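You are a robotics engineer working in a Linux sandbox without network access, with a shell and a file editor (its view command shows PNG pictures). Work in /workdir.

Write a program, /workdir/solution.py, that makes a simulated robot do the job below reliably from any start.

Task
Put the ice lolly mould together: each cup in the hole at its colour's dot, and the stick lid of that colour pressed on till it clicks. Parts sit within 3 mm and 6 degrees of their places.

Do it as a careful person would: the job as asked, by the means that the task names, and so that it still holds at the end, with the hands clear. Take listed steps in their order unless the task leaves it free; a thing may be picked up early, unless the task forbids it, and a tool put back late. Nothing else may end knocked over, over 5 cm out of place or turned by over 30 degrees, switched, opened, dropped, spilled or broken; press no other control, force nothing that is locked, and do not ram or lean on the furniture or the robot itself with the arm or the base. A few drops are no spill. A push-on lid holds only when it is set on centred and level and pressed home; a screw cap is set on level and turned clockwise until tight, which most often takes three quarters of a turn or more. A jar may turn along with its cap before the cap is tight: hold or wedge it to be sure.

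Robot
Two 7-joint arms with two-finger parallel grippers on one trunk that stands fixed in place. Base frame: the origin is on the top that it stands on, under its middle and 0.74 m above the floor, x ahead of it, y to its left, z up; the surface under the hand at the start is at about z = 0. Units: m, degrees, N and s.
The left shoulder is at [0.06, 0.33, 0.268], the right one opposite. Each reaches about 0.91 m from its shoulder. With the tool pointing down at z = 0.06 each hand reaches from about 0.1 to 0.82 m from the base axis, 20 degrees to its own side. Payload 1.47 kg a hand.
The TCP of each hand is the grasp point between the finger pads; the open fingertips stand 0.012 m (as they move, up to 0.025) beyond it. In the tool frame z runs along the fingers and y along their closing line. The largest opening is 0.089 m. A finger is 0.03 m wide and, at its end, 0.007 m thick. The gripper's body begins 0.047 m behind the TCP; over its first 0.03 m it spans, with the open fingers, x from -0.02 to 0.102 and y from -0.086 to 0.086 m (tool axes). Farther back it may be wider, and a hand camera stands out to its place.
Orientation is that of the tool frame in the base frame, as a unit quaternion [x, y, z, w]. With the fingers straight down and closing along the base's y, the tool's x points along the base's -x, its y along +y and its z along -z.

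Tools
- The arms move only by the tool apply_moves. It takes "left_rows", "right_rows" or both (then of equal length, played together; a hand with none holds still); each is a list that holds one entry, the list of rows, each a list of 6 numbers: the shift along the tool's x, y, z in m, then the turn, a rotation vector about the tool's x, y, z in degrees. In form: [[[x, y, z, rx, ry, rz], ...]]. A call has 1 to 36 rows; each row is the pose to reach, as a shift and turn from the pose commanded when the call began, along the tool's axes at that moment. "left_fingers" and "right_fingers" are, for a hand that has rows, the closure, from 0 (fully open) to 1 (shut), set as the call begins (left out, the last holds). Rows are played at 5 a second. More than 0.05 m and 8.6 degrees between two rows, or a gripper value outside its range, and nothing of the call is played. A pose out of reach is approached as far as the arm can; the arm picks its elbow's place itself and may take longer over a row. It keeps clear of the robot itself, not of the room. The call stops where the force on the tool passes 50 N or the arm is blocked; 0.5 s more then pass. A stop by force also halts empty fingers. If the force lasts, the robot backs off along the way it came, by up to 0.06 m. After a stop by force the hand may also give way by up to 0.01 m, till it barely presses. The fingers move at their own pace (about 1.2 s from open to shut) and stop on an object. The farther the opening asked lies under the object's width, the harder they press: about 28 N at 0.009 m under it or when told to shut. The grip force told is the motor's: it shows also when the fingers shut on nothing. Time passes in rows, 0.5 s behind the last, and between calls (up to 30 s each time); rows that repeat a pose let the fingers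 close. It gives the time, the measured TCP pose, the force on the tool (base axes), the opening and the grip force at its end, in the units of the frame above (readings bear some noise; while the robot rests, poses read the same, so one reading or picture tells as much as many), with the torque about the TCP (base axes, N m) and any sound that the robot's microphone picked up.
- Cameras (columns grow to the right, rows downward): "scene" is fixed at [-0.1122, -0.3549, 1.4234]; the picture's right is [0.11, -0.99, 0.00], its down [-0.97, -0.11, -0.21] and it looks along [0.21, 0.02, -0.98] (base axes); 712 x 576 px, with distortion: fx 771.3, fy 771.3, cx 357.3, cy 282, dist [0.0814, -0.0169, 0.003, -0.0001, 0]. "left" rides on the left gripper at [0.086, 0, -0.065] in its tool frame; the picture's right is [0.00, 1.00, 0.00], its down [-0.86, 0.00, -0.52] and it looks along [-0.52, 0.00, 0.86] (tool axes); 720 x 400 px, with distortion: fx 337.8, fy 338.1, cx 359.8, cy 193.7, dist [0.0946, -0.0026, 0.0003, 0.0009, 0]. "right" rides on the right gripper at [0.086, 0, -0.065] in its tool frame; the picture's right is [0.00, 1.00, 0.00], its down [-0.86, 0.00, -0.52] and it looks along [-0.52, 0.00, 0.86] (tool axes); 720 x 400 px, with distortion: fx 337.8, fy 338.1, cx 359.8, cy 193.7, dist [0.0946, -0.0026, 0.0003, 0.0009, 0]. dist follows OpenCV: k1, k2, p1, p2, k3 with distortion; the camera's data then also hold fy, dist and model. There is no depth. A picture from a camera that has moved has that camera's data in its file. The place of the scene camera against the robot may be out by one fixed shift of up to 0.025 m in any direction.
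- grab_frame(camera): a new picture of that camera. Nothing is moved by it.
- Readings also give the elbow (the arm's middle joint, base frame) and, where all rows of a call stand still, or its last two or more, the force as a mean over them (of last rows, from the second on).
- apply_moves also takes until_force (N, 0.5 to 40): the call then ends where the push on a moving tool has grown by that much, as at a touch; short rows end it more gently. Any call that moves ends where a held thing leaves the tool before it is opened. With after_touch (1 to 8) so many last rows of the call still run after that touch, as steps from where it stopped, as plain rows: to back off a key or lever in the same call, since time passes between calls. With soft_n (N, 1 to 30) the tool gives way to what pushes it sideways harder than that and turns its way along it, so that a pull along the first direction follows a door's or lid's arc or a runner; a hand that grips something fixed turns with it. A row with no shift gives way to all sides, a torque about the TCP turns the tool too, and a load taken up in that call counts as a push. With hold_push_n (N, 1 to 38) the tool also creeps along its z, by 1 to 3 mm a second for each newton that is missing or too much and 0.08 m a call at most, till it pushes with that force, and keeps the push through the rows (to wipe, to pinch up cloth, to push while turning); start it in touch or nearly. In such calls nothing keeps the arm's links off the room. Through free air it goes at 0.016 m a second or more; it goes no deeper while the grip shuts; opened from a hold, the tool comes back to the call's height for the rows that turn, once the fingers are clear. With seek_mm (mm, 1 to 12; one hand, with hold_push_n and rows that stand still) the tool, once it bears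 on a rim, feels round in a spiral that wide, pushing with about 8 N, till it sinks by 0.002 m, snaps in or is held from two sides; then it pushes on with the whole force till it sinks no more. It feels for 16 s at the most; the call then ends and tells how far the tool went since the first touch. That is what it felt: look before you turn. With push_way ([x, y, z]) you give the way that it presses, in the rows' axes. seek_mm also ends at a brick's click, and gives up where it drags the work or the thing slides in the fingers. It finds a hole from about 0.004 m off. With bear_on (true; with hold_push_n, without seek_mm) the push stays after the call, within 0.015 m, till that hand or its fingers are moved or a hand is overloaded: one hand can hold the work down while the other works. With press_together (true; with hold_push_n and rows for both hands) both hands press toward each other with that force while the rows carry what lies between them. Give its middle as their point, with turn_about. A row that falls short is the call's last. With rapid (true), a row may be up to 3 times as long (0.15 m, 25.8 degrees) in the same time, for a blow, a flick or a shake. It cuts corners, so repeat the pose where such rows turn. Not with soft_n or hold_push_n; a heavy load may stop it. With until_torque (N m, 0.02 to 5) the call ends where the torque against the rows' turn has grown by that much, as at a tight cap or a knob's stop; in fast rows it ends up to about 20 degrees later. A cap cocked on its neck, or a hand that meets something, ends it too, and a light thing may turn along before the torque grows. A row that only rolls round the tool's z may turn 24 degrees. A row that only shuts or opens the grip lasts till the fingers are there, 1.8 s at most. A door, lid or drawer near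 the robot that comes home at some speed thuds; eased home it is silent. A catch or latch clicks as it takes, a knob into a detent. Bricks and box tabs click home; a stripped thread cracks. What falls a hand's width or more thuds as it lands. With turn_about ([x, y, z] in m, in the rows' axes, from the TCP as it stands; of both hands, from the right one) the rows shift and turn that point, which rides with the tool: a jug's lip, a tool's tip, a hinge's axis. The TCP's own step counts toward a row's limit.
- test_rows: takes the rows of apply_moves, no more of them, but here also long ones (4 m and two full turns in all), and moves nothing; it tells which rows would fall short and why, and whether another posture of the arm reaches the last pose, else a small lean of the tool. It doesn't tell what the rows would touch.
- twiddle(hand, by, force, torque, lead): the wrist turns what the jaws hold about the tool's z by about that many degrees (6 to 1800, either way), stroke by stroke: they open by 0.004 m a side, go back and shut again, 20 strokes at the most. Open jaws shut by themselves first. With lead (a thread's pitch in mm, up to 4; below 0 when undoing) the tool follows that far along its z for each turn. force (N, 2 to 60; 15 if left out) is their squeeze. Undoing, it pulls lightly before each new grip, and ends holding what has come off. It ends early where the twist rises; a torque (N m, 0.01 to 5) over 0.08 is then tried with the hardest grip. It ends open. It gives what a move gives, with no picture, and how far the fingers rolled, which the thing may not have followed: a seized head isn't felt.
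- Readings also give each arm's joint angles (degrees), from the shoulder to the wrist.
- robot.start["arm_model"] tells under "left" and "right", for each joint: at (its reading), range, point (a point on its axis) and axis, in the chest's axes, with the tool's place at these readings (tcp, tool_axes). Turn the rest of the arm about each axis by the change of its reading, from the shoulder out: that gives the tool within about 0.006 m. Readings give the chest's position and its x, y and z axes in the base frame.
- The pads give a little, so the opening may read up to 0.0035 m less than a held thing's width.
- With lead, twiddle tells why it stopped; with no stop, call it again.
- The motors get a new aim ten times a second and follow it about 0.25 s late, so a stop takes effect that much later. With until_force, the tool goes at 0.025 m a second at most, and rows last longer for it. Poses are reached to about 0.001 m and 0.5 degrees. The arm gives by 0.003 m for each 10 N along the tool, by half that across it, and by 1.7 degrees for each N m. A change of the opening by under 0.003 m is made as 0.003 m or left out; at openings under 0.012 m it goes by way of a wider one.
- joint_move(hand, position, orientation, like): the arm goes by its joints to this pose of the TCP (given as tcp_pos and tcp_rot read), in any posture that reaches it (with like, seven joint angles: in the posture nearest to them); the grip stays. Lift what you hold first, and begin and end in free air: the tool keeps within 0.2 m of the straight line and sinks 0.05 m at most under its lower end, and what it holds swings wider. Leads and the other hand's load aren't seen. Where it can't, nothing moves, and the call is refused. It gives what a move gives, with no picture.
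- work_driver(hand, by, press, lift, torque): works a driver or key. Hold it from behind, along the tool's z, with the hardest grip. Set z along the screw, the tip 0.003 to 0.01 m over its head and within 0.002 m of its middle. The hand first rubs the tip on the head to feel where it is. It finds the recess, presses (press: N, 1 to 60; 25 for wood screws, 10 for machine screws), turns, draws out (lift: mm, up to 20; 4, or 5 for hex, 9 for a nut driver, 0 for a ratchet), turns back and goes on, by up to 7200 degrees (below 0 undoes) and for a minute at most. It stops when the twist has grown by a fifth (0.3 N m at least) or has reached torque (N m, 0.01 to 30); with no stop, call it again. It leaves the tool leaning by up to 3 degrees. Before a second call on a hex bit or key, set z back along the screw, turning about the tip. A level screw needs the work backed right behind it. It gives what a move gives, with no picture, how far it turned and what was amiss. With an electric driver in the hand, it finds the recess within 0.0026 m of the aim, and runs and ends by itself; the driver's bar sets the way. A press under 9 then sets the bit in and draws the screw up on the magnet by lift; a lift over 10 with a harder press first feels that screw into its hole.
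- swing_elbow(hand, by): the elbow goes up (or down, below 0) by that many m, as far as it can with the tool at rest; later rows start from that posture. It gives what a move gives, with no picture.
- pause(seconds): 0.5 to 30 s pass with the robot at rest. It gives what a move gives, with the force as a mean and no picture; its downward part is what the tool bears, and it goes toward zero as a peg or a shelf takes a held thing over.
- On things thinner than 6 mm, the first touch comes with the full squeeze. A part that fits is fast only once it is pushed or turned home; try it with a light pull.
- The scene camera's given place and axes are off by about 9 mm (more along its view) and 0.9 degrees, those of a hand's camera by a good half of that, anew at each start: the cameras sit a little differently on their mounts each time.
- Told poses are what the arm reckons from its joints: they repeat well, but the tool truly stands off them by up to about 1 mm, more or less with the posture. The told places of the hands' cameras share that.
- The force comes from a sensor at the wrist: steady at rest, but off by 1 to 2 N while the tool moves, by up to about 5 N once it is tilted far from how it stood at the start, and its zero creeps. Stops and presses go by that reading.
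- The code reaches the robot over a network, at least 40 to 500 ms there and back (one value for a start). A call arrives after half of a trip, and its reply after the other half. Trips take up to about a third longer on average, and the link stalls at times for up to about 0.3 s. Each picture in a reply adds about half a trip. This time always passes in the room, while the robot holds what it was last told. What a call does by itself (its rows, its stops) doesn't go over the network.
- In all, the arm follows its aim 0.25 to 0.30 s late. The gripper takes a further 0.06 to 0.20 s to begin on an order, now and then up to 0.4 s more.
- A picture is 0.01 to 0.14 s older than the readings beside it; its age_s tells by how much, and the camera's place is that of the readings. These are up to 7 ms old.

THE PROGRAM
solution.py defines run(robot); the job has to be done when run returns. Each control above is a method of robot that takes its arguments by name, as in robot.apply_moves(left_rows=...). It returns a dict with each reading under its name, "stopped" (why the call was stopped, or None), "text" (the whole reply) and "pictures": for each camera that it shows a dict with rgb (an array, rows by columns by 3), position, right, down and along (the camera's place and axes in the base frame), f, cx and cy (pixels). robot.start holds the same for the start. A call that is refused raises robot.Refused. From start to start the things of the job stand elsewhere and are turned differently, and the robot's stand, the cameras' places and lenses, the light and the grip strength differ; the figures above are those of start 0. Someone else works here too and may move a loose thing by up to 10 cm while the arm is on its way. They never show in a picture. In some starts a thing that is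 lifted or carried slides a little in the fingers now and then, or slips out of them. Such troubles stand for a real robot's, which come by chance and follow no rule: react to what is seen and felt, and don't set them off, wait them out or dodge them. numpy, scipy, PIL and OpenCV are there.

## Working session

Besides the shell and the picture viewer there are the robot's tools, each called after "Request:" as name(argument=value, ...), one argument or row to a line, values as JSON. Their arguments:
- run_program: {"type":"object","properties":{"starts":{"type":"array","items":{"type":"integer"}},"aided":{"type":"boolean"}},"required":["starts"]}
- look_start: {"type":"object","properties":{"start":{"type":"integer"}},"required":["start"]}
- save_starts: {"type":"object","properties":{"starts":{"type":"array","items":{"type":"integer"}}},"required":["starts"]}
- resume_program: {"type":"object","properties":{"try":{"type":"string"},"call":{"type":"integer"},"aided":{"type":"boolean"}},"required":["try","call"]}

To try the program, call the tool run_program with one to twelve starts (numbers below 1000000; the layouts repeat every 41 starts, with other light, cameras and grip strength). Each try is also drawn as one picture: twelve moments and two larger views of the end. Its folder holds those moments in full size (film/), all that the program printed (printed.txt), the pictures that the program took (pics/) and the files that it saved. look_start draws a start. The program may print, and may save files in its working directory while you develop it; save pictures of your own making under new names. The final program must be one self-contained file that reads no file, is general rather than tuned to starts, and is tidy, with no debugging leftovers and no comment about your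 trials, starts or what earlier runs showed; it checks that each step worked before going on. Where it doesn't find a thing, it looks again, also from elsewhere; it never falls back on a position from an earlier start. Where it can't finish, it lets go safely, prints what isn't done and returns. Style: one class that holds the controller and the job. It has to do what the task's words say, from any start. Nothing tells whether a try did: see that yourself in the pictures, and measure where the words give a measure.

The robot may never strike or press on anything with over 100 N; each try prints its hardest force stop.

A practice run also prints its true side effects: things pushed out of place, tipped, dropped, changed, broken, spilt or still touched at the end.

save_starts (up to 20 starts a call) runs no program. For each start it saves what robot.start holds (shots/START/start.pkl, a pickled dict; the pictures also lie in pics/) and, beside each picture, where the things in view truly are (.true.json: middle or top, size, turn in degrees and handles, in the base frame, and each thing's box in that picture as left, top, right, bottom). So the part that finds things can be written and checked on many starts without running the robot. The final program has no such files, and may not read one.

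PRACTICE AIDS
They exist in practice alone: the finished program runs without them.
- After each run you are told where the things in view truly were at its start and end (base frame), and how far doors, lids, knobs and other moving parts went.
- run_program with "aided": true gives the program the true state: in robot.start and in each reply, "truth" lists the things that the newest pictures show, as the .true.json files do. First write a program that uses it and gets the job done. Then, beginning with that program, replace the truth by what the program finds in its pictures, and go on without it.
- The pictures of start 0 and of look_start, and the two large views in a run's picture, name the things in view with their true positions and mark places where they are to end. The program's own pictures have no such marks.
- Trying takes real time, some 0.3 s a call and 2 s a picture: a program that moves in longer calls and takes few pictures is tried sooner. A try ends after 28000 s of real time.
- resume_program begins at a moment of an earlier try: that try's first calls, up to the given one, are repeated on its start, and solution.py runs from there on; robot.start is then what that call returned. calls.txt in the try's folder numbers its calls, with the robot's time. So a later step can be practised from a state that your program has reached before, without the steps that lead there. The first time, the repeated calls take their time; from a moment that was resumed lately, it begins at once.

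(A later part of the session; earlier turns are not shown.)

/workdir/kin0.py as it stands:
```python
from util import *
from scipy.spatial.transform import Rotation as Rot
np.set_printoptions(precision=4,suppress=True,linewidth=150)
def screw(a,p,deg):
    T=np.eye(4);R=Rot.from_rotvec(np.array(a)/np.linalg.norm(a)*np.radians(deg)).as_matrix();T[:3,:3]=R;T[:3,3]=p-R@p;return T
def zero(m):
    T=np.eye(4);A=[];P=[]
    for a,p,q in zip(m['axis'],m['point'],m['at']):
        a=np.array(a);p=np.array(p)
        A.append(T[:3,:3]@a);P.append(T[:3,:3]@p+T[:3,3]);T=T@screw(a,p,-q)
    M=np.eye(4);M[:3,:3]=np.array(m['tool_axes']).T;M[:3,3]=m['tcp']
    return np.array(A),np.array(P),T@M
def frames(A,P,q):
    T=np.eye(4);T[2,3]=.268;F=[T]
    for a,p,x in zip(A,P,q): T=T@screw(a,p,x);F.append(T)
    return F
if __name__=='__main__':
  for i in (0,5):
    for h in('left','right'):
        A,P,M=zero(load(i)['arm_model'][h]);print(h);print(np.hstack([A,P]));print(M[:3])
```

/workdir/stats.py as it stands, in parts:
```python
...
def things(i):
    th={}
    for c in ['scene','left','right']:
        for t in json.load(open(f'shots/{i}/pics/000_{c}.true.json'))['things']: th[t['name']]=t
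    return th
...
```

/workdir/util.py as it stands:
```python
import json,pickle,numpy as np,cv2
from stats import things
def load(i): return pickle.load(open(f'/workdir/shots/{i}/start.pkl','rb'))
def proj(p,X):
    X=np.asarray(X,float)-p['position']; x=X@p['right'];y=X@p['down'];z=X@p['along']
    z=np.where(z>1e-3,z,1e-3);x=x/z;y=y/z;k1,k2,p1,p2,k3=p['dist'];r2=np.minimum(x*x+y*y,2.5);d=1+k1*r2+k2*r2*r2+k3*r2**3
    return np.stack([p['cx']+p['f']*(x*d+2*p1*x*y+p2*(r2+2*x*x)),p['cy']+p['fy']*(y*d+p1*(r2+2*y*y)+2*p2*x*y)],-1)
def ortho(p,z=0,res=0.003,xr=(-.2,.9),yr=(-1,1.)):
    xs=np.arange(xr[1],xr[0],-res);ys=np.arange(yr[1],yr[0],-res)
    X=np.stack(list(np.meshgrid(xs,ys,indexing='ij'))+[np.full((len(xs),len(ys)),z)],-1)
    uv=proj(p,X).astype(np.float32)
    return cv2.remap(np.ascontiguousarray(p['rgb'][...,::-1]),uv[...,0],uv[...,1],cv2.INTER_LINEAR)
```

```bash
cd /workdir; cat > ov.py <<'E'
from kin0 import *
S=[(0,0,0,-.24,.06),(0,0,0,-.19,.05),(0,0,0,-.13,.05),
(1,0,0,-.07,.05),(1,0,0,0,.055),(1,0,.04,0,.055),
(2,0,.09,0,.055),(2,0,.085,.06,.05),(2,0,.04,.12,.055),(2,0,0,.17,.05),
(3,.005,0,.21,.05),(3,.03,0,.255,.05),(3,.0525,0,.293,.052),(3,.0525,-.03,.293,.05),
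(4,.0525,-.08,.293,.048),(4,.015,-.07,.335,.045),(4,-.025,-.025,.385,.05),(4,-.025,0,.44,.045),
(5,-.025,0,.49,.043),(5,-.025,.035,.545,.035),(5,-.025,.055,.59,.035),(5,-.025,.05,.6355,.042),
(6,-.025,-.005,.6355,.048),(6,-.07,0,.635,.045),(6,-.101,0,.63,.048),(6,-.101,0,.685,.043),
(7,-.101,0,.735,.042),(7,-.101,0,.79,.045)]
S=np.array(S)
ims=[]
import sys
for i in map(int,sys.argv[1:]):
    d=load(i);p=d['pictures']['scene'];im=np.ascontiguousarray(p['rgb'][...,::-1])
    if i==38: im=cv2.resize(im,None,fx=2,fy=2)
    for h in('left','right'):
        m=d['arm_model'][h];A,P,M=zero(m);F=frames(A,P,m['at'])
        for s in S:
            X=(F[int(s[0])]@np.append(s[1:4]+P[0],1))[:3];z=(X-p['position'])@p['along']
            if z<.15: continue
            k=2 if i==38 else 1
            uv=proj(p,X)*k;cv2.circle(im,tuple(int(v) for v in uv),int(k*s[4]*p['f']/z),[(0,0,255),(0,160,0),(255,0,0)][int(s[0])%3],1,16)
    if i==38: im=im[100:676,250:962]
    ims.append(im)
cv2.imwrite('pics/m.png',np.vstack([np.hstack(ims[:2]),np.hstack(ims[2:])]))
E
python3 ov.py 0 9 38 5
```

```text
(no output)
```

View /workdir/pics/m.png

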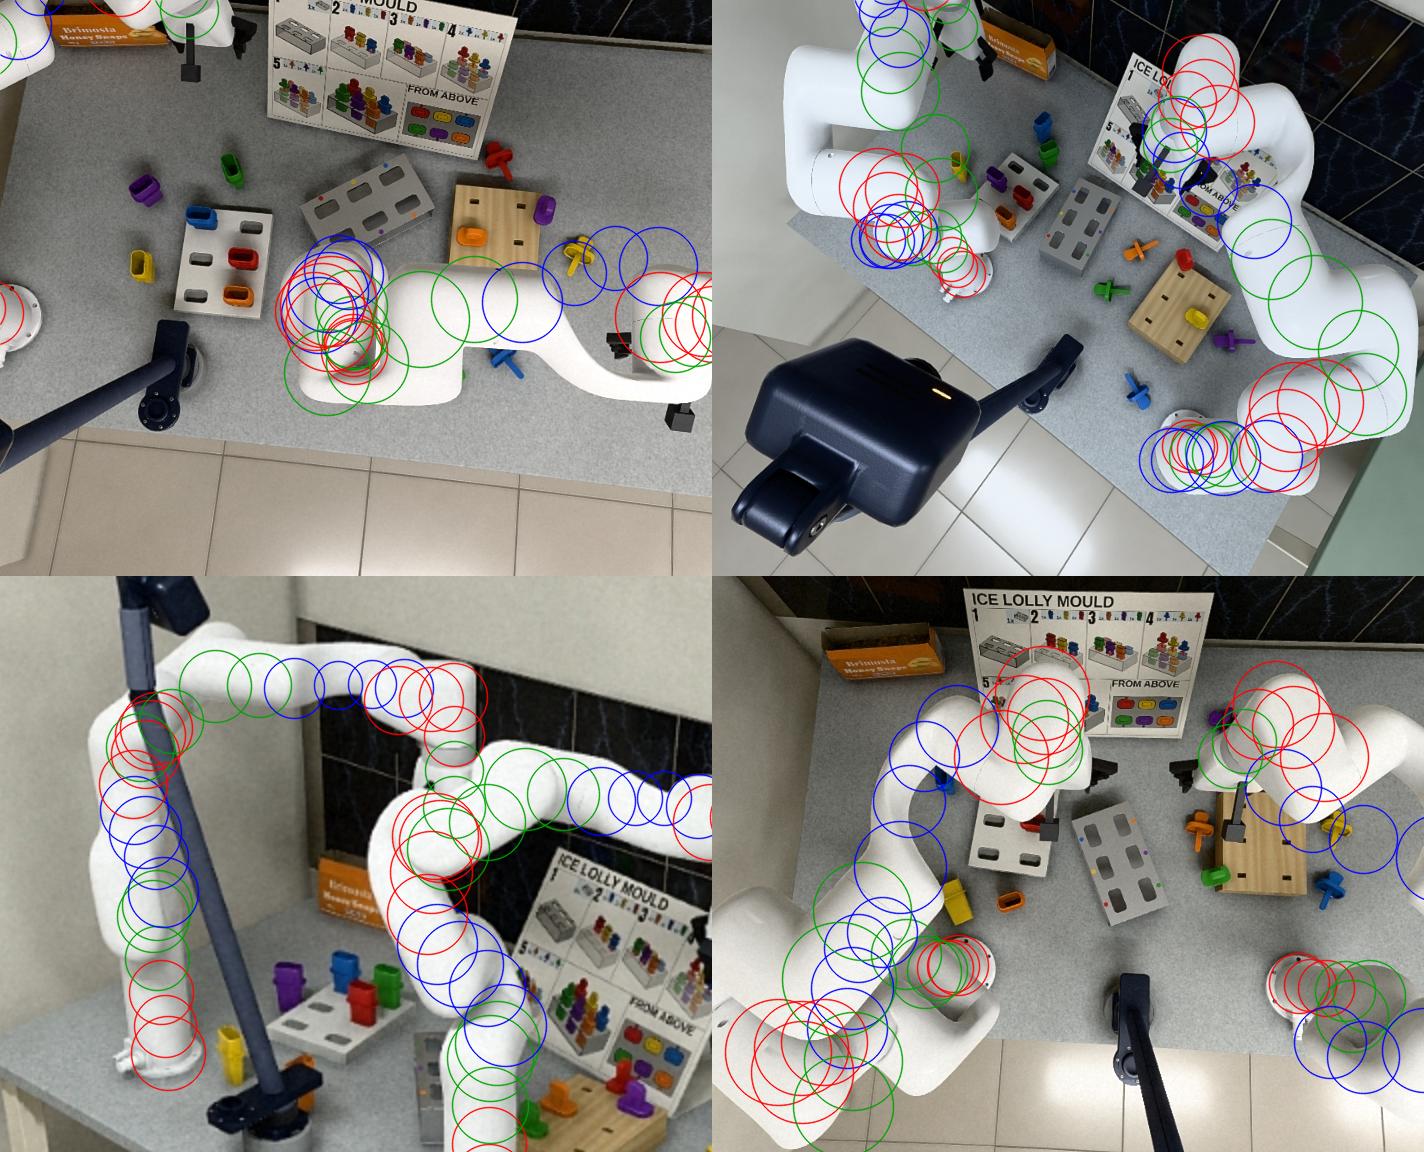

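```bash
cd /workdir; python3 - <<'E'
s=open('ov.py').read()
a=s.index('S=[');b=s.index('S=np.array(S)')
s=s[:a]+'''S=[(0,0,0,-.24,.06),(0,0,0,-.19,.05),(0,0,0,-.13,.05),
(1,0,0,-.07,.052),(1,0,-.005,0,.058),(1,0,.04,0,.055),
(2,0,.085,0,.058),(2,0,.085,.06,.052),(2,0,.06,.115,.055),(2,0,.01,.13,.055),(2,0,0,.18,.05),
(3,.02,0,.235,.052),(3,.0525,.005,.293,.055),(3,.0525,-.035,.293,.05),
(4,.0525,-.085,.293,.052),(4,.015,-.085,.335,.047),(4,-.025,-.085,.375,.05),(4,-.025,-.04,.375,.048),(4,-.025,0,.38,.052),(4,-.025,0,.44,.047),
(5,-.025,0,.49,.045),(5,-.025,-.03,.535,.04),(5,-.025,-.06,.58,.036),(5,-.025,-.06,.6355,.046),
(6,-.025,-.02,.6355,.046),(6,-.025,.02,.6355,.05),(6,-.065,0,.63,.048),(6,-.101,0,.625,.052),(6,-.101,0,.685,.045),
(7,-.101,0,.735,.045),(7,-.101,0,.79,.045)]
'''+s[b:]
s=s.replace("s[1:4]+P[0]","s[1:4]*(1,-1 if h=='left' else 1,1)+P[0]")
open('ov.py','w').write(s)
E
python3 ov.py 0 9 3 5
```

```text
(no output)
```

View /workdir/pics/m.png

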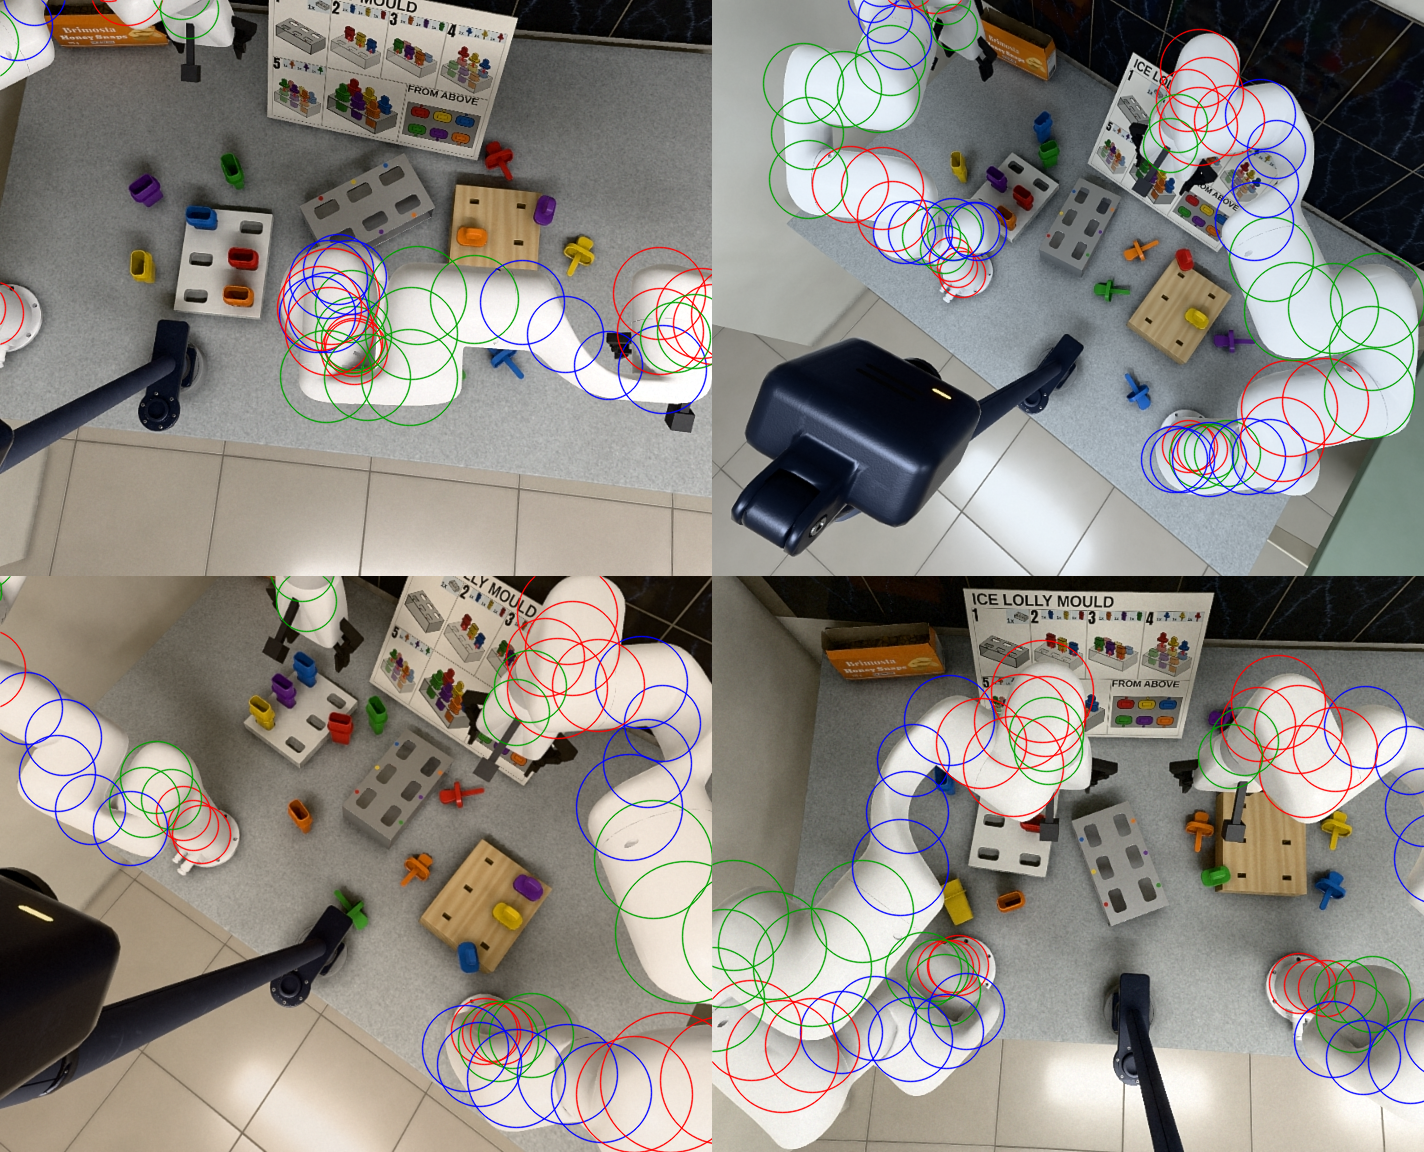

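```bash
cd /workdir; cat > ex.py <<'E'
import numpy as np,pickle,time
from scipy.spatial.transform import Rotation as Rot
from kin0 import zero,frames
def pose(p,R):
    T=np.eye(4);T[:3,:3]=R;T[:3,3]=p;return T
def down(yaw,pitch=0,roll=0):
    return (Rot.from_euler('z',yaw,degrees=True)*Rot.from_quat([0,1,0,0])*Rot.from_euler('yx',[pitch,roll],degrees=True)).as_matrix()
class Ex:
    def __init__(s,robot):
        s.robot=robot;s.r=robot.start;s.log=[]
        s.m={h:zero(pickle.load(open('/workdir/shots/0/start.pkl','rb'))['arm_model'][h]) for h in('left','right')}
        s.cmd={h:s.tcp(h) for h in('left','right')}
        s.truth={t['name']:t for t in robot.start.get('truth',[])}
    def tcp(s,h): return pose(s.r[h+'_tcp_pos'],Rot.from_quat(s.r[h+'_tcp_rot']).as_matrix())
    def q(s,h): return np.array(s.r[h+'_joint angles'])
    def ik(s,h,T,q):
        A,P,M=s.m[h];q=np.array(q,float)
        for _ in range(100):
            F=frames(A,P,q);E=F[-1]@M
            e=np.r_[T[:3,3]-E[:3,3],.3*Rot.from_matrix(T[:3,:3]@E[:3,:3].T).as_rotvec()]
            if np.linalg.norm(e)<1e-4:return q
            J=np.array([np.r_[np.cross(f[:3,:3]@a,E[:3,3]-f[:3,:3]@p-f[:3,3]),.3*f[:3,:3]@a] for f,a,p in zip(F,A,P)]).T
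            d=J.T@np.linalg.solve(J@J.T+1e-4*np.eye(6),e);q+=np.degrees(d)*min(1,.3/abs(d).max())
    def take(s,r):
        s.r=r
        for t in r.get('truth',[]): s.truth[t['name']]=t
        if r['stopped']: print('STOP',r['stopped'])
        return r
    def jm(s,h,T):
        q=s.ik(h,T,[20 if h=='left' else 20,0,0,100,0,80,0])
        q[6]=(q[6]+180)%360-180
        try: s.take(s.robot.joint_move(hand=h,position=list(T[:3,3]),orientation=list(Rot.from_matrix(T[:3,:3]).as_quat()),like=list(q)))
        except s.robot.Refused as e: print('refused',e);return False
        s.cmd[h]=T; print(h,'want',q.round(0),'got',s.q(h),'err',(s.tcp(h)[:3,3]-T[:3,3]).round(4),s.r['time_s']);return True
    def lin(s,h,T,step=.02,fingers=None,hold=0,**kw):
        D=np.linalg.inv(s.cmd[h])@T;v=np.r_[D[:3,3],Rot.from_matrix(D[:3,:3]).as_rotvec(degrees=True)]
        n=int(max(1,np.ceil(np.linalg.norm(v[:3])/step),np.ceil(np.linalg.norm(v[3:])/8)))
        a={h+'_rows':[[list(v*(i+1)/n) for i in range(n)]+[list(v)]*hold]}
        if fingers is not None:a[h+'_fingers']=fingers
        s.take(s.robot.apply_moves(**a,**kw));s.cmd[h]=s.tcp(h) if s.r['stopped'] else T
        return s.r
    def shot(s,cam,tag,h=None):
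        r=s.robot.grab_frame(camera=cam);p=r['pictures'][cam]
        s.log.append(dict(tag=tag,cam=cam,pic=p,tcp={h:s.tcp(h) for h in s.cmd},q={h:s.q(h) for h in s.cmd},w={h:s.r[h+'_width'] for h in s.cmd},truth=r.get('truth')))
    def aim(s,h,X,yaw,pitch,dist):
        R=down(yaw,pitch);c=np.array(X)-dist*R@np.array([-.52,0,.854])
        return pose(c-R@np.array([.086,0,-.065]),R)
    def save(s): pickle.dump(s.log,open('log.pkl','wb'))
E
cat > solution.py <<'E'
import sys;sys.path.insert(0,'/workdir')
from ex import *
def run(robot):
    e=Ex(robot)
    e.jm('left',pose([.33,.45,.33],down(0)))
    for yaw in (0,60,120,180,-120,-60):
        if e.jm('right',e.aim('right',[.282,.032,.066],yaw,20,.24)): e.shot('right','stand')
    e.jm('right',pose([.3,-.15,.25],down(0)))
    for yaw in (0,60,120,180,-120,-60):
        T=e.aim('right',[.252,-.389,.02],yaw,0,.24)
        if e.jm('right',T): e.shot('right','lidblue')
    e.jm('right',pose([.25,-.3,.3],down(0)))
    e.jm('right',e.aim('right',[.62,.118,.13],20,-10,.36)); e.shot('right','leaflet')
    e.jm('right',pose([.3,-.25,.3],down(0)))
    for yaw in (0,60,120,180,-120,-60):
        T=e.aim('left',[.2,.24,.06],yaw,0,.22)
        if e.jm('left',T): e.shot('left','cup')
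    e.jm('left',pose([.33,.3,.3],down(0)))
    e.save()
E
python3 -c "
exec(open('ov.py').read().split('ims=[]')[0])
A,P,M=zero(load(0)['arm_model']['left']);F=frames(A,P,[36.3,-25.3,-2.1,130.4,-7.8,74.7,-141.4])
print(max((F[int(s[0])]@np.append(s[1:4]*(1,-1,1)+P[0],1))[1]+s[4] for s in S))"
```

```text
0.499759923380591
```

Request:
run_program(
  starts=[5],
  aided=true,
)

```text
start 5: the program ran to its end; ended at 66 s after 40 calls; force stops 0; side effects: none; picture: runs/005_start5/film.png
truly, at the start (base frame, m): lolly stand middle [0.282, 0.032, 0.033], turned 23.0 degrees; red lolly cup middle [0.354, 0.204, 0.048], turned -96.0 degrees; yellow lolly cup middle [0.192, 0.356, 0.015], turned -63.0 degrees; blue lolly cup middle [0.437, 0.39, 0.043], turned 7.0 degrees; green lolly cup middle [0.424, 0.198, 0.048], turned -96.0 degrees; orange lolly cup middle [0.196, 0.24, 0.043], turned -68.0 degrees; red stick lid middle [0.487, -0.202, 0.02], turned 40.0 degrees; yellow stick lid middle [0.376, -0.404, 0.02], turned 70.0 degrees; blue stick lid middle [0.252, -0.389, 0.02], turned 60.0 degrees; green stick lid middle [0.265, -0.157, 0.052], turned 106.0 degrees; purple stick lid middle [0.601, -0.194, 0.02], turned 164.0 degrees; orange stick lid middle [0.36, -0.133, 0.02], turned 80.0 degrees; stick block middle [0.34, -0.25, 0.028], turned -90.0 degrees; cup drainer middle [0.358, 0.247, 0.012], turned -96.0 degrees; leaflet middle [0.656, 0.118, 0.133], turned -88.0 degrees
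truly, at the end (base frame, m): lolly stand middle [0.282, 0.032, 0.033], turned 23.0 degrees; red lolly cup middle [0.354, 0.204, 0.048], turned -96.0 degrees; yellow lolly cup middle [0.192, 0.356, 0.015], turned -63.0 degrees; green lolly cup middle [0.424, 0.198, 0.048], turned -96.0 degrees; purple lolly cup middle [0.232, 0.445, 0.043], turned 37.0 degrees; orange lolly cup middle [0.196, 0.24, 0.043], turned -68.0 degrees; red stick lid middle [0.487, -0.202, 0.02], turned 40.0 degrees; yellow stick lid middle [0.376, -0.404, 0.02], turned 70.0 degrees; blue stick lid middle [0.252, -0.389, 0.02], turned 60.0 degrees; green stick lid middle [0.265, -0.157, 0.052], turned 106.0 degrees; purple stick lid middle [0.601, -0.194, 0.02], turned 164.0 degrees; orange stick lid middle [0.36, -0.133, 0.02], turned 80.0 degrees; stick block middle [0.34, -0.25, 0.028], turned -90.0 degrees; cup drainer middle [0.358, 0.247, 0.012], turned -96.0 degrees; leaflet middle [0.656, 0.118, 0.133], turned -88.0 degrees
3   3.   30.3 116.3 -17.8  74.4 135.4] err [-0.0005  0.0002 -0.0007] 14.8
right want [ 29. -18.  37. 138. -10.  48.  72.] got [ 28.8 -17.5  37.1 138.1 -10.4  48.   71.8] err [-0.0002  0.0001  0.    ] 17.3
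right want [ 41. -23.  17. 149.  13.  34. -11.] got [ 41.  -23.4  17.3 148.9  13.6  34.2 -11.8] err [-0.0001 -0.0002 -0.0005] 20.3
right want [ 44. -13.   4. 136.  25.  53. -86.] got [ 44.6 -12.9   4.  136.4  25.2  52.5 -86.3] err [-0.0003  0.0007 -0.0001] 23.1
right want [  44.  -35.   -6.  144.   -3.   71. -140.] got [  43.6  -35.1   -5.5  144.5   -3.5   70.6 -139.8] err [ 0.0001 -0.0002 -0.0001] 25.5
refused it found no way there; nothing moved
right want [-22. -60.  -6. 171.  -6.  69.  97.] got [-23.5 -60.   -5.1 171.4  -4.5  68.5  95.5] err [ 0.0003  0.0001 -0.0004] 31.3
right want [-11. -49. -13. 166. -11.  62.  46.] got [-10.7 -48.9 -13.1 166.2 -11.   62.5  45.6] err [0.0005 0.     0.0002] 33.6
right want [  1. -47. -15. 165. -13.  61.  -4.] got [  0.3 -46.8 -14.7 165.2 -12.   61.5  -4.4] err [-0.0001  0.0007 -0.0002] 35.8
right want [ 10. -56. -17. 169. -15.  67. -54.] got [  9.9 -55.5 -16.6 168.6 -15.   66.7 -53.7] err [0.0002 0.0002 0.0007] 38.1
right want [  16.  -72.  -23.  173.  -23.   79. -107.] got [  15.8  -72.6  -23.5  173.1  -22.7   78.8 -106.8] err [ 0.0001  0.0002 -0.0005] 40.5
right want [  41.  -63.  -17.  147.  -15.   95. -148.] got [  41.3  -63.5  -17.3  147.4  -15.7   94.7 -148.1] err [0.0003 0.0002 0.0002] 42.6
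right want [  40.   14.    6.   82.   -6.   75. -153.] got [  41.9   14.1    3.4   81.6   -5.3   75.3 -154.1] err [ 0.0004 -0.0003  0.0001] 45.9
right want [  40.  -47.  -14.  142.  -11.   85. -149.] got [  39.5  -47.6  -14.1  142.2  -10.6   84.6 -149.2] err [-0.0011 -0.0008 -0.0001] 48.4
refused it found no way there; nothing moved
left want [ 43. -70.  -0. 171.  -0.  79. -77.] got [ 43.2 -70.   -0.6 170.8  -0.8  79.1 -77. ] err [ 0.0001 -0.      0.    ] 52.4
left want [ 33. -62.   4. 168.   3.  74. -27.] got [ 32.5 -61.7   3.7 168.    3.3  73.9 -26.7] err [ 0.0003 -0.0001  0.0008] 54.8
left want [ 22. -63.   6. 168.   5.  74.  23.] got [ 21.4 -62.6   5.6 168.4   5.5  74.2  22.5] err [ 0.0006  0.     -0.0001] 57.1
left want [ 13. -71.   9. 171.   9.  80.  74.] got [ 12.8 -71.6   8.5 170.9   8.2  80.5  74.1] err [0.0005 0.0005 0.0005] 59.5
refused it found no way there; nothing moved
left want [  35.  -45.  -20.  140.  -14.   83. -158.] got [  35.3  -44.7  -20.3  139.5  -14.    83.7 -157.9] err [0.0007 0.0002 0.0005] 65.6
```

```bash
cd /workdir; python3 -c "
import pickle,cv2,numpy as np
L=pickle.load(open('runs/005_start5/log.pkl','rb'))
print([(i,l['tag']) for i,l in enumerate(L)])
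g=lambda i:L[i]['pic']['rgb'][...,::-1]
cv2.imwrite('pics/m.png',np.vstack([np.hstack([g(0),g(1)]),np.hstack([g(3),g(4)]),np.hstack([g(11),g(12)])]))
c=lambda i:cv2.resize(g(i)[110:280,270:450],None,fx=3,fy=3,interpolation=cv2.INTER_CUBIC)
cv2.imwrite('pics/m2.png',np.vstack([np.hstack([c(6),c(7),c(9)]),np.hstack([c(10),c(13),c(14)])]))
"
```

```text
[(0, 'stand'), (1, 'stand'), (2, 'stand'), (3, 'stand'), (4, 'stand'), (5, 'stand'), (6, 'lidblue'), (7, 'lidblue'), (8, 'lidblue'), (9, 'lidblue'), (10, 'lidblue'), (11, 'leaflet'), (12, 'cup'), (13, 'cup'), (14, 'cup'), (15, 'cup')]
```

View /workdir/pics/m.png

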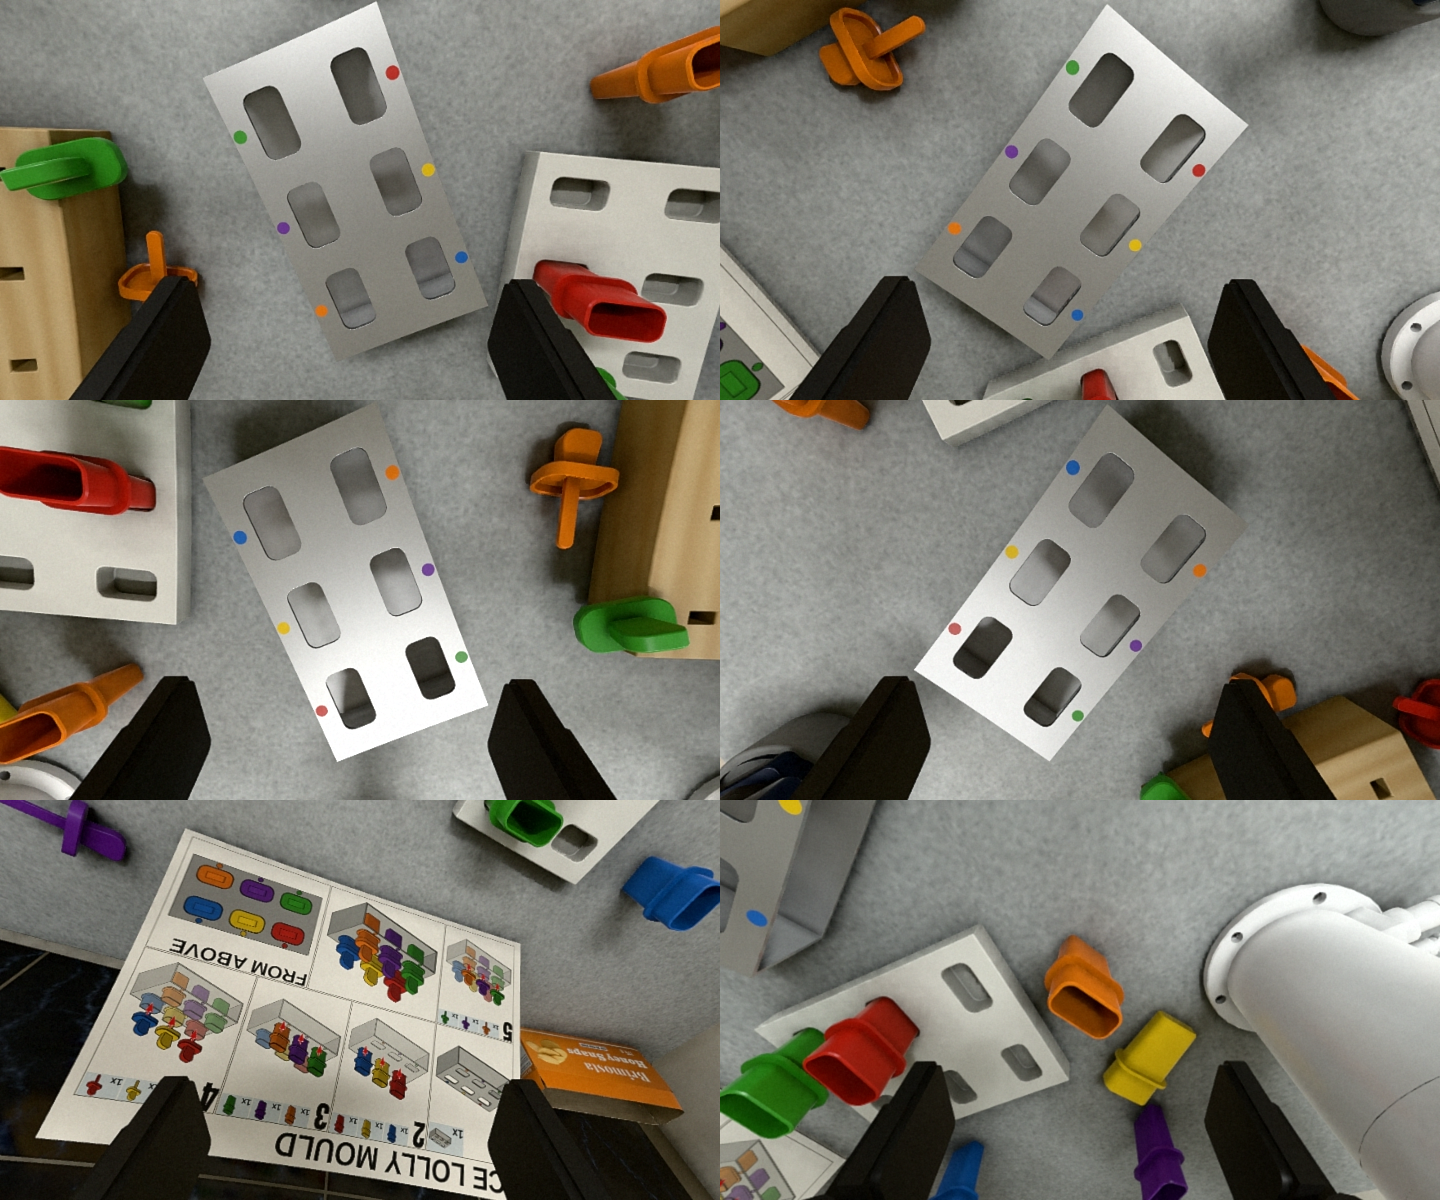

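View /workdir/pics/m2.png

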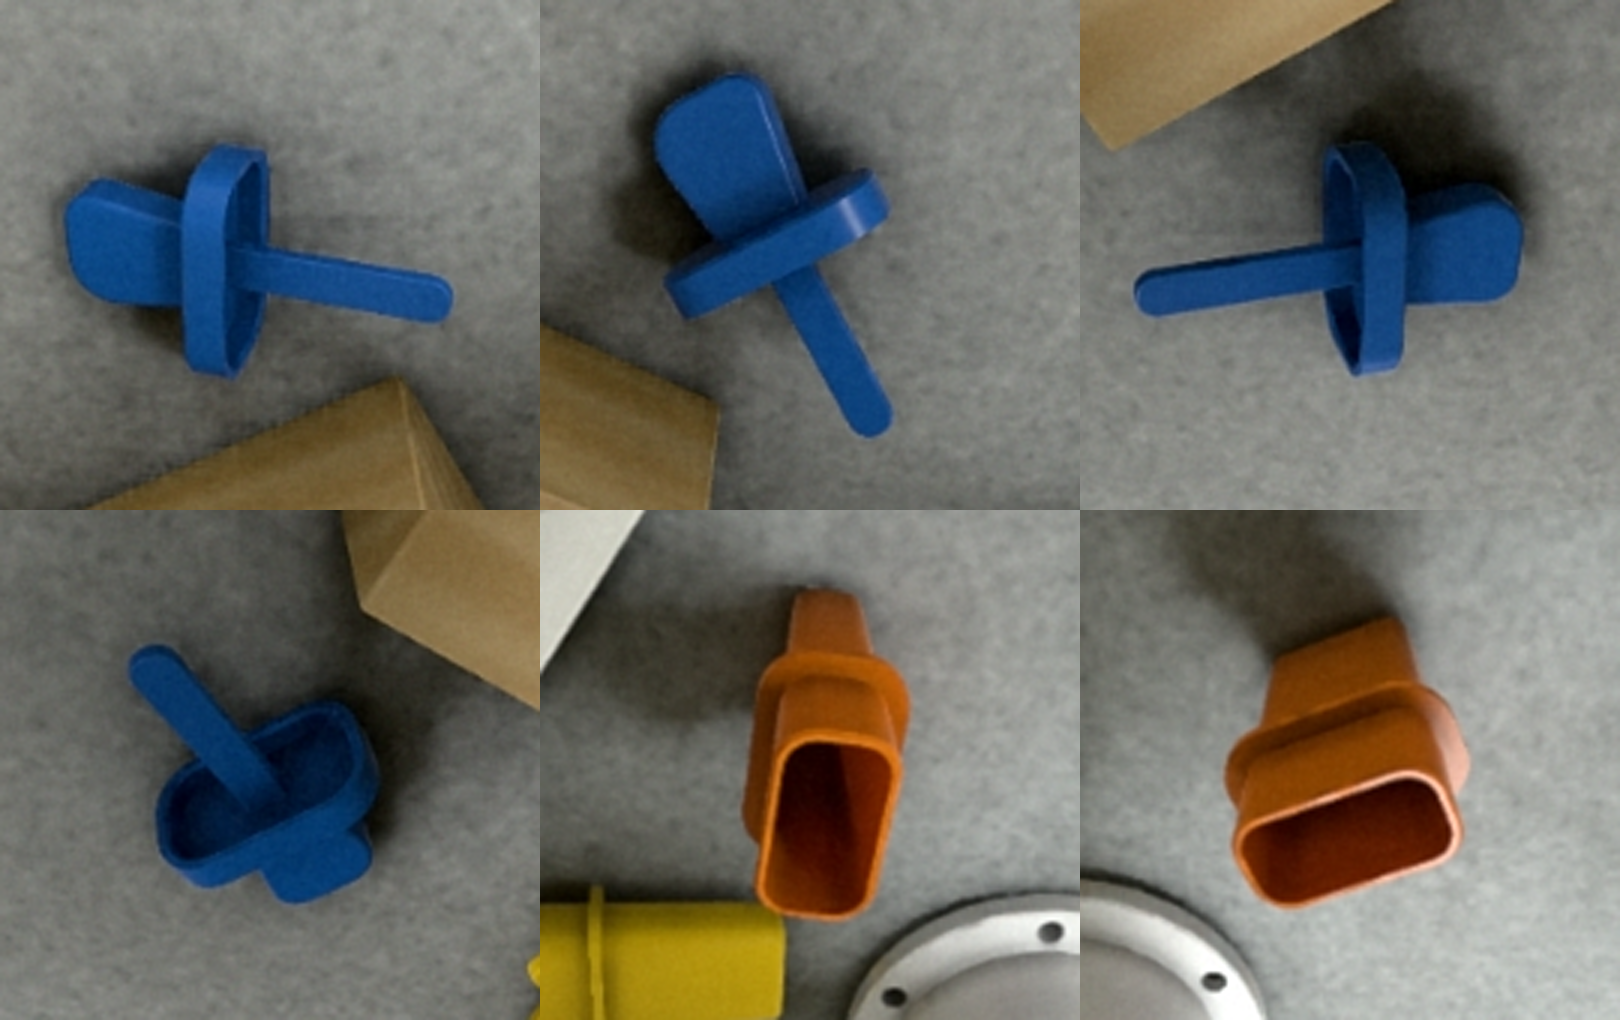

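```bash
cd /workdir; cat > cal0.py <<'E'
from util import *
from scipy.spatial.transform import Rotation as Rot
from scipy.optimize import least_squares
np.set_printoptions(precision=4,suppress=True,linewidth=150)
L=pickle.load(open('runs/005_start5/log.pkl','rb'))
def camT(p):
    T=np.eye(4);T[:3,0]=p['right'];T[:3,1]=p['down'];T[:3,2]=p['along'];T[:3,3]=p['position'];return T
def adj(p,x):
    D=np.eye(4);D[:3,:3]=Rot.from_rotvec(x[3:6]).as_matrix();D[:3,3]=x[:3];T=camT(p)@D
    q=dict(p);q.update(right=T[:3,0],down=T[:3,1],along=T[:3,2],position=T[:3,3]);return q
def S(x):
    c,s=np.cos(x[3]),np.sin(x[3]);return np.array([[c,-s,0],[s,c,0],[0,0,1]]),np.array(x[:3])
D0=np.array([[x,y,0] for y in(.053,-.053) for x in(-.07,0,.07)])
x0=[.282,.032,.066,np.radians(23)]
obs=[]
for l in L[:6]:
    p=l['pic'];R,t=S(x0);uv=proj(p,D0@R.T+t);im=p['rgb'].astype(float);o=[]
    ch=im.max(2)-im.min(2)
    for u in uv:
        a,b=int(u[0])-20,int(u[1])-20;w=ch[b:b+41,a:a+41];m=(w>w.max()*.5).astype(np.uint8)
        n,lab,st,ce=cv2.connectedComponentsWithStats(m);k=1+np.argmin(np.linalg.norm(ce[1:]-20,axis=1))
        mm=cv2.dilate((lab==k).astype(np.uint8),np.ones((5,5)))>0;ww=np.clip((w-np.median(w))/(np.median(w[lab==k])-np.median(w)),0,1)*mm
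        yy,xx=np.mgrid[:41,:41];o.append([a+(ww*xx).sum()/ww.sum(),b+(ww*yy).sum()/ww.sum()])
    obs.append(np.array(o))
def f(x): return np.concatenate([(proj(adj(l['pic'],x),x[6:].reshape(-1,3))-o).ravel() for l,o in zip(L,obs)]+[x[:3]/.005*.3,x[3:6]/.01*.3])
R,t=S(x0);r=least_squares(f,np.r_[np.zeros(6),(D0@R.T+t).ravel()],loss='soft_l1',f_scale=.5)
X=r.x[:6]
if __name__=='__main__':
    print(r.x[:3],np.degrees(r.x[3:6]),np.std(r.fun));print(r.fun[:72].reshape(6,12).round(1));print((r.x[6:].reshape(-1,3)-t)@R)
    cov=np.linalg.inv(r.jac.T@r.jac)*.3**2;print(np.sqrt(np.diag(cov))[:9])
    P=r.x[6:].reshape(-1,3);c=P.mean(0);d=P[2]+P[5]-P[0]-P[3];R,t=S([*c,np.arctan2(d[1],d[0])]);print(c,np.degrees(np.arctan2(d[1],d[0])))
    xs=np.arange(-.125,.125,.0002);ys=np.arange(.07,-.07,-.0002);G=np.stack([*np.meshgrid(xs,ys),np.zeros((len(ys),len(xs)))],-1)@R.T+t
    acc=[]
    for l in L[:6]:
        uv=proj(adj(l['pic'],X),G).astype(np.float32);acc.append(cv2.remap(l['pic']['rgb'],uv[...,0],uv[...,1],cv2.INTER_CUBIC).astype(np.float32))
    im=np.mean(acc,0)[...,::-1].astype(np.uint8).copy()
    for x in np.arange(-.12,.121,.01): cv2.line(im,(int(round((x+.125)/.0002)),340),(int(round((x+.125)/.0002)),360),(0,0,255))
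    cv2.imwrite('pics/m.png',im)
    g=np.mean([np.hypot(cv2.Sobel(a.mean(2),-1,1,0),cv2.Sobel(a.mean(2),-1,0,1)) for a in acc],0)
    from scipy.signal import find_peaks
    for y in(.028,-.028):
        k=int((.07-y)/.0002);pr=g[k-15:k+15].mean(0);print(xs[find_peaks(pr,prominence=6,distance=20)[0]])
    for x in(-.08,-.01,.06):
        k=int((x+.125)/.0002);pr=g[:,k-15:k+15].mean(1);print(ys[find_peaks(pr,prominence=6,distance=20)[0]])
E
python3 cal0.py
```

```text
[ 0.0026 -0.001  -0.0004] [0.5076 0.3873 0.1115] 0.1372916936082992
[[ 0.   0.3 -0.   0.3  0.   0.3  0.   0.3  0.   0.3  0.   0.3]
 [ 0.  -0.1  0.1 -0.1  0.1 -0.1  0.1 -0.   0.1 -0.   0.1 -0.1]
 [-0.   0.1 -0.1  0.1 -0.2  0.   0.  -0.1 -0.1 -0.1 -0.2 -0.1]
 [ 0.3 -0.1  0.3 -0.   0.3  0.   0.1  0.   0.1  0.1  0.2  0.1]
 [-0.2  0.  -0.1 -0.  -0.2 -0.1 -0.  -0.1 -0.1  0.  -0.2  0. ]
 [-0.1 -0.2 -0.  -0.2 -0.1 -0.1 -0.1 -0.1 -0.  -0.1 -0.  -0.1]]
[[-0.0687  0.0566 -0.0008]
 [ 0.001   0.0556 -0.0008]
 [ 0.0707  0.0545 -0.0007]
 [-0.0704 -0.0551 -0.0009]
 [-0.0007 -0.0562 -0.0008]
 [ 0.069  -0.0572 -0.0008]]
[0.0007 0.0027 0.0048 0.0023 0.0028 0.0098 0.0047 0.0017 0.0133]
[0.2823 0.0318 0.0652] 22.13862420992801
[-0.1126 -0.0932 -0.0462 -0.0238  0.0234  0.046   0.0788  0.0876  0.093   0.1126]
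[-0.1126 -0.0932 -0.0462 -0.0238  0.0234  0.0458  0.086   0.093   0.1128]
[ 0.0614  0.0448  0.038   0.0186 -0.0186 -0.0448 -0.0612]
[ 0.0612  0.045   0.038   0.0184 -0.0184 -0.0378 -0.045  -0.0612]
[ 0.0614  0.045   0.038   0.0186 -0.0186 -0.045  -0.0614]
```

View /workdir/pics/m.png

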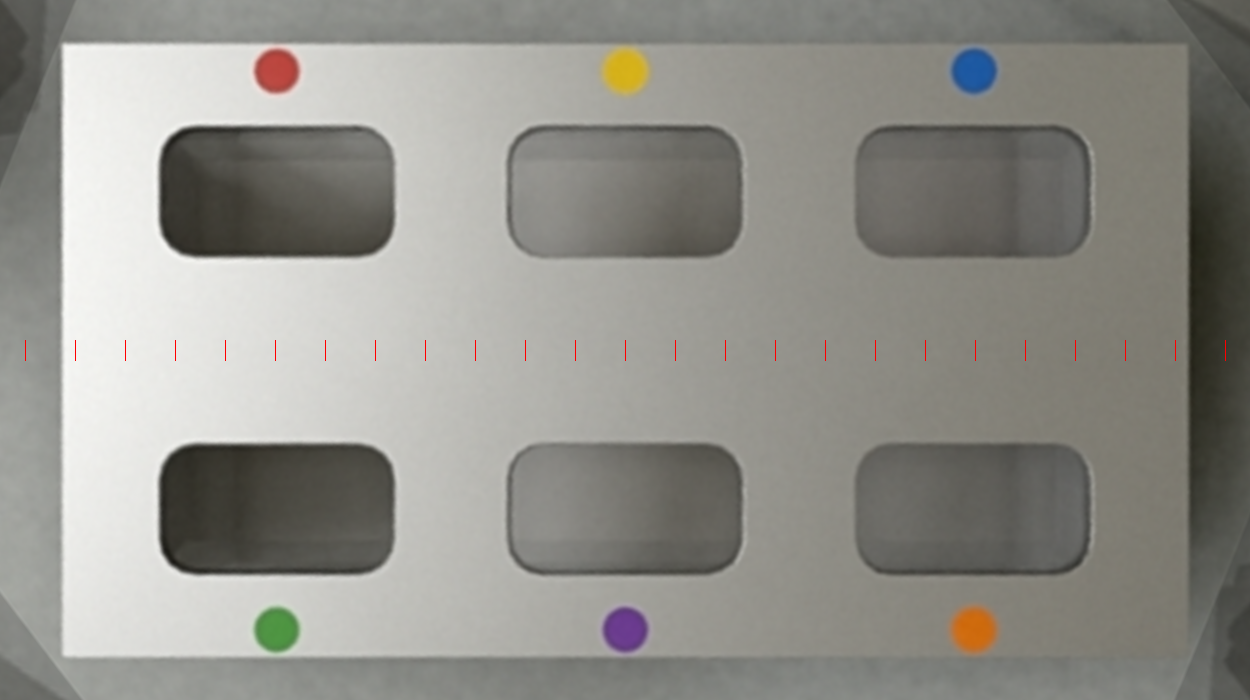

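```bash
cd /workdir; cat > col0.py <<'E'
from util import *
def wb(rgb):
    f=rgb.astype(np.float32);s=f[::4,::4].reshape(-1,3);g=np.ones(3,np.float32)
    for lim in(.35,.2,.12):
        t=s*g;mx=t.max(1);k=(mx>50)&(s.max(1)<240)&((mx-t.min(1))<lim*mx)
        if k.sum()<100:break
        m=np.median(s[k]/s[k].mean(1,keepdims=True),0);g=1/m
    return f*g,g
cols=['red','orange','yellow','green','blue','purple']
H={c:np.zeros((100,360)) for c in cols+['block','bis']};G=[]
for i in list(range(44))+[79,82]:
    d=load(i)
    for c in('left','right','scene'):
        f,g=wb(d['pictures'][c]['rgb']);G.append(g);hsv=cv2.cvtColor(cv2.GaussianBlur(f,(0,0),.7)/255,cv2.COLOR_RGB2HSV)
        if c=='scene':continue
        for t in json.load(open(f'shots/{i}/pics/000_{c}.true.json'))['things']:
            k=t['name'].split()[0]
            if t['name']=='stick block':k='block'
            if k not in H:continue
            l,tp,r,b=[max(0,v) for v in t['box']];w=hsv[tp:b,l:r].reshape(-1,3);w=w[w[:,2]>.1]
            np.add.at(H[k],(np.minimum(w[:,1]*100,99).astype(int),((w[:,0]+30)%360).astype(int)),1)
print(np.min(G,0),np.max(G,0))
im=np.vstack([np.clip(np.log1p(H[k][::-1])/np.log1p(H[k][30:].max()+1)*255,0,255) for k in cols+['block']]).astype(np.uint8)
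im=cv2.resize(cv2.applyColorMap(im,cv2.COLORMAP_INFERNO),None,fx=4,fy=1.4,interpolation=0)
for h in range(-30,330,15):cv2.putText(im,str(h),((h+30)*4,im.shape[0]-4),0,.4,(0,255,0));cv2.line(im,((h+30)*4,0),((h+30)*4,2000),(60,60,60))
cv2.imwrite('pics/m.png',im)
E
python3 col0.py
```

```text
Traceback (most recent call last):
  File "/workdir/col0.py", line 20, in <module>
    l,tp,r,b=[max(0,v) for v in t['box']];w=hsv[tp:b,l:r].reshape(-1,3);w=w[w[:,2]>.1]
                                ~^^^^^^^
KeyError: 'box'
```

View /workdir/pics/m.png

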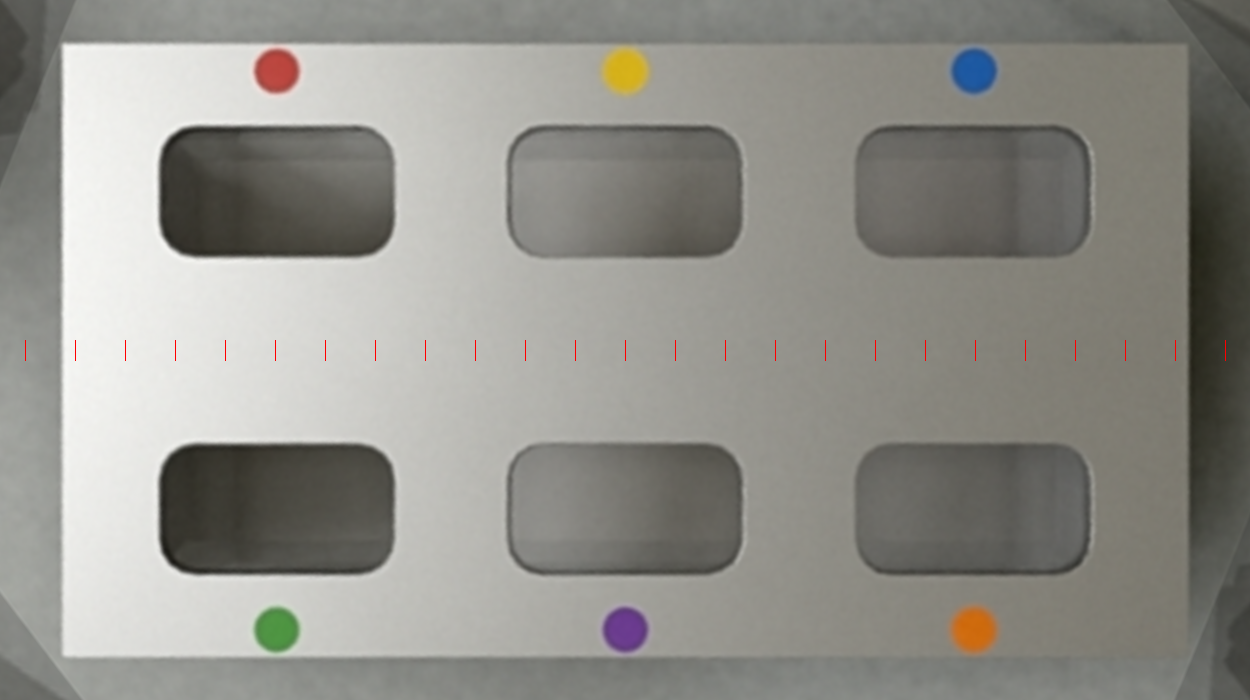

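```bash
cd /workdir; sed -i "s/if k not in H:continue/if k not in H or 'box' not in t:continue/" col0.py; python3 col0.py
```

```text
[0.90813655 0.9640523  0.9174604 ] [1.1146666 1.0108933 1.1282789]
```

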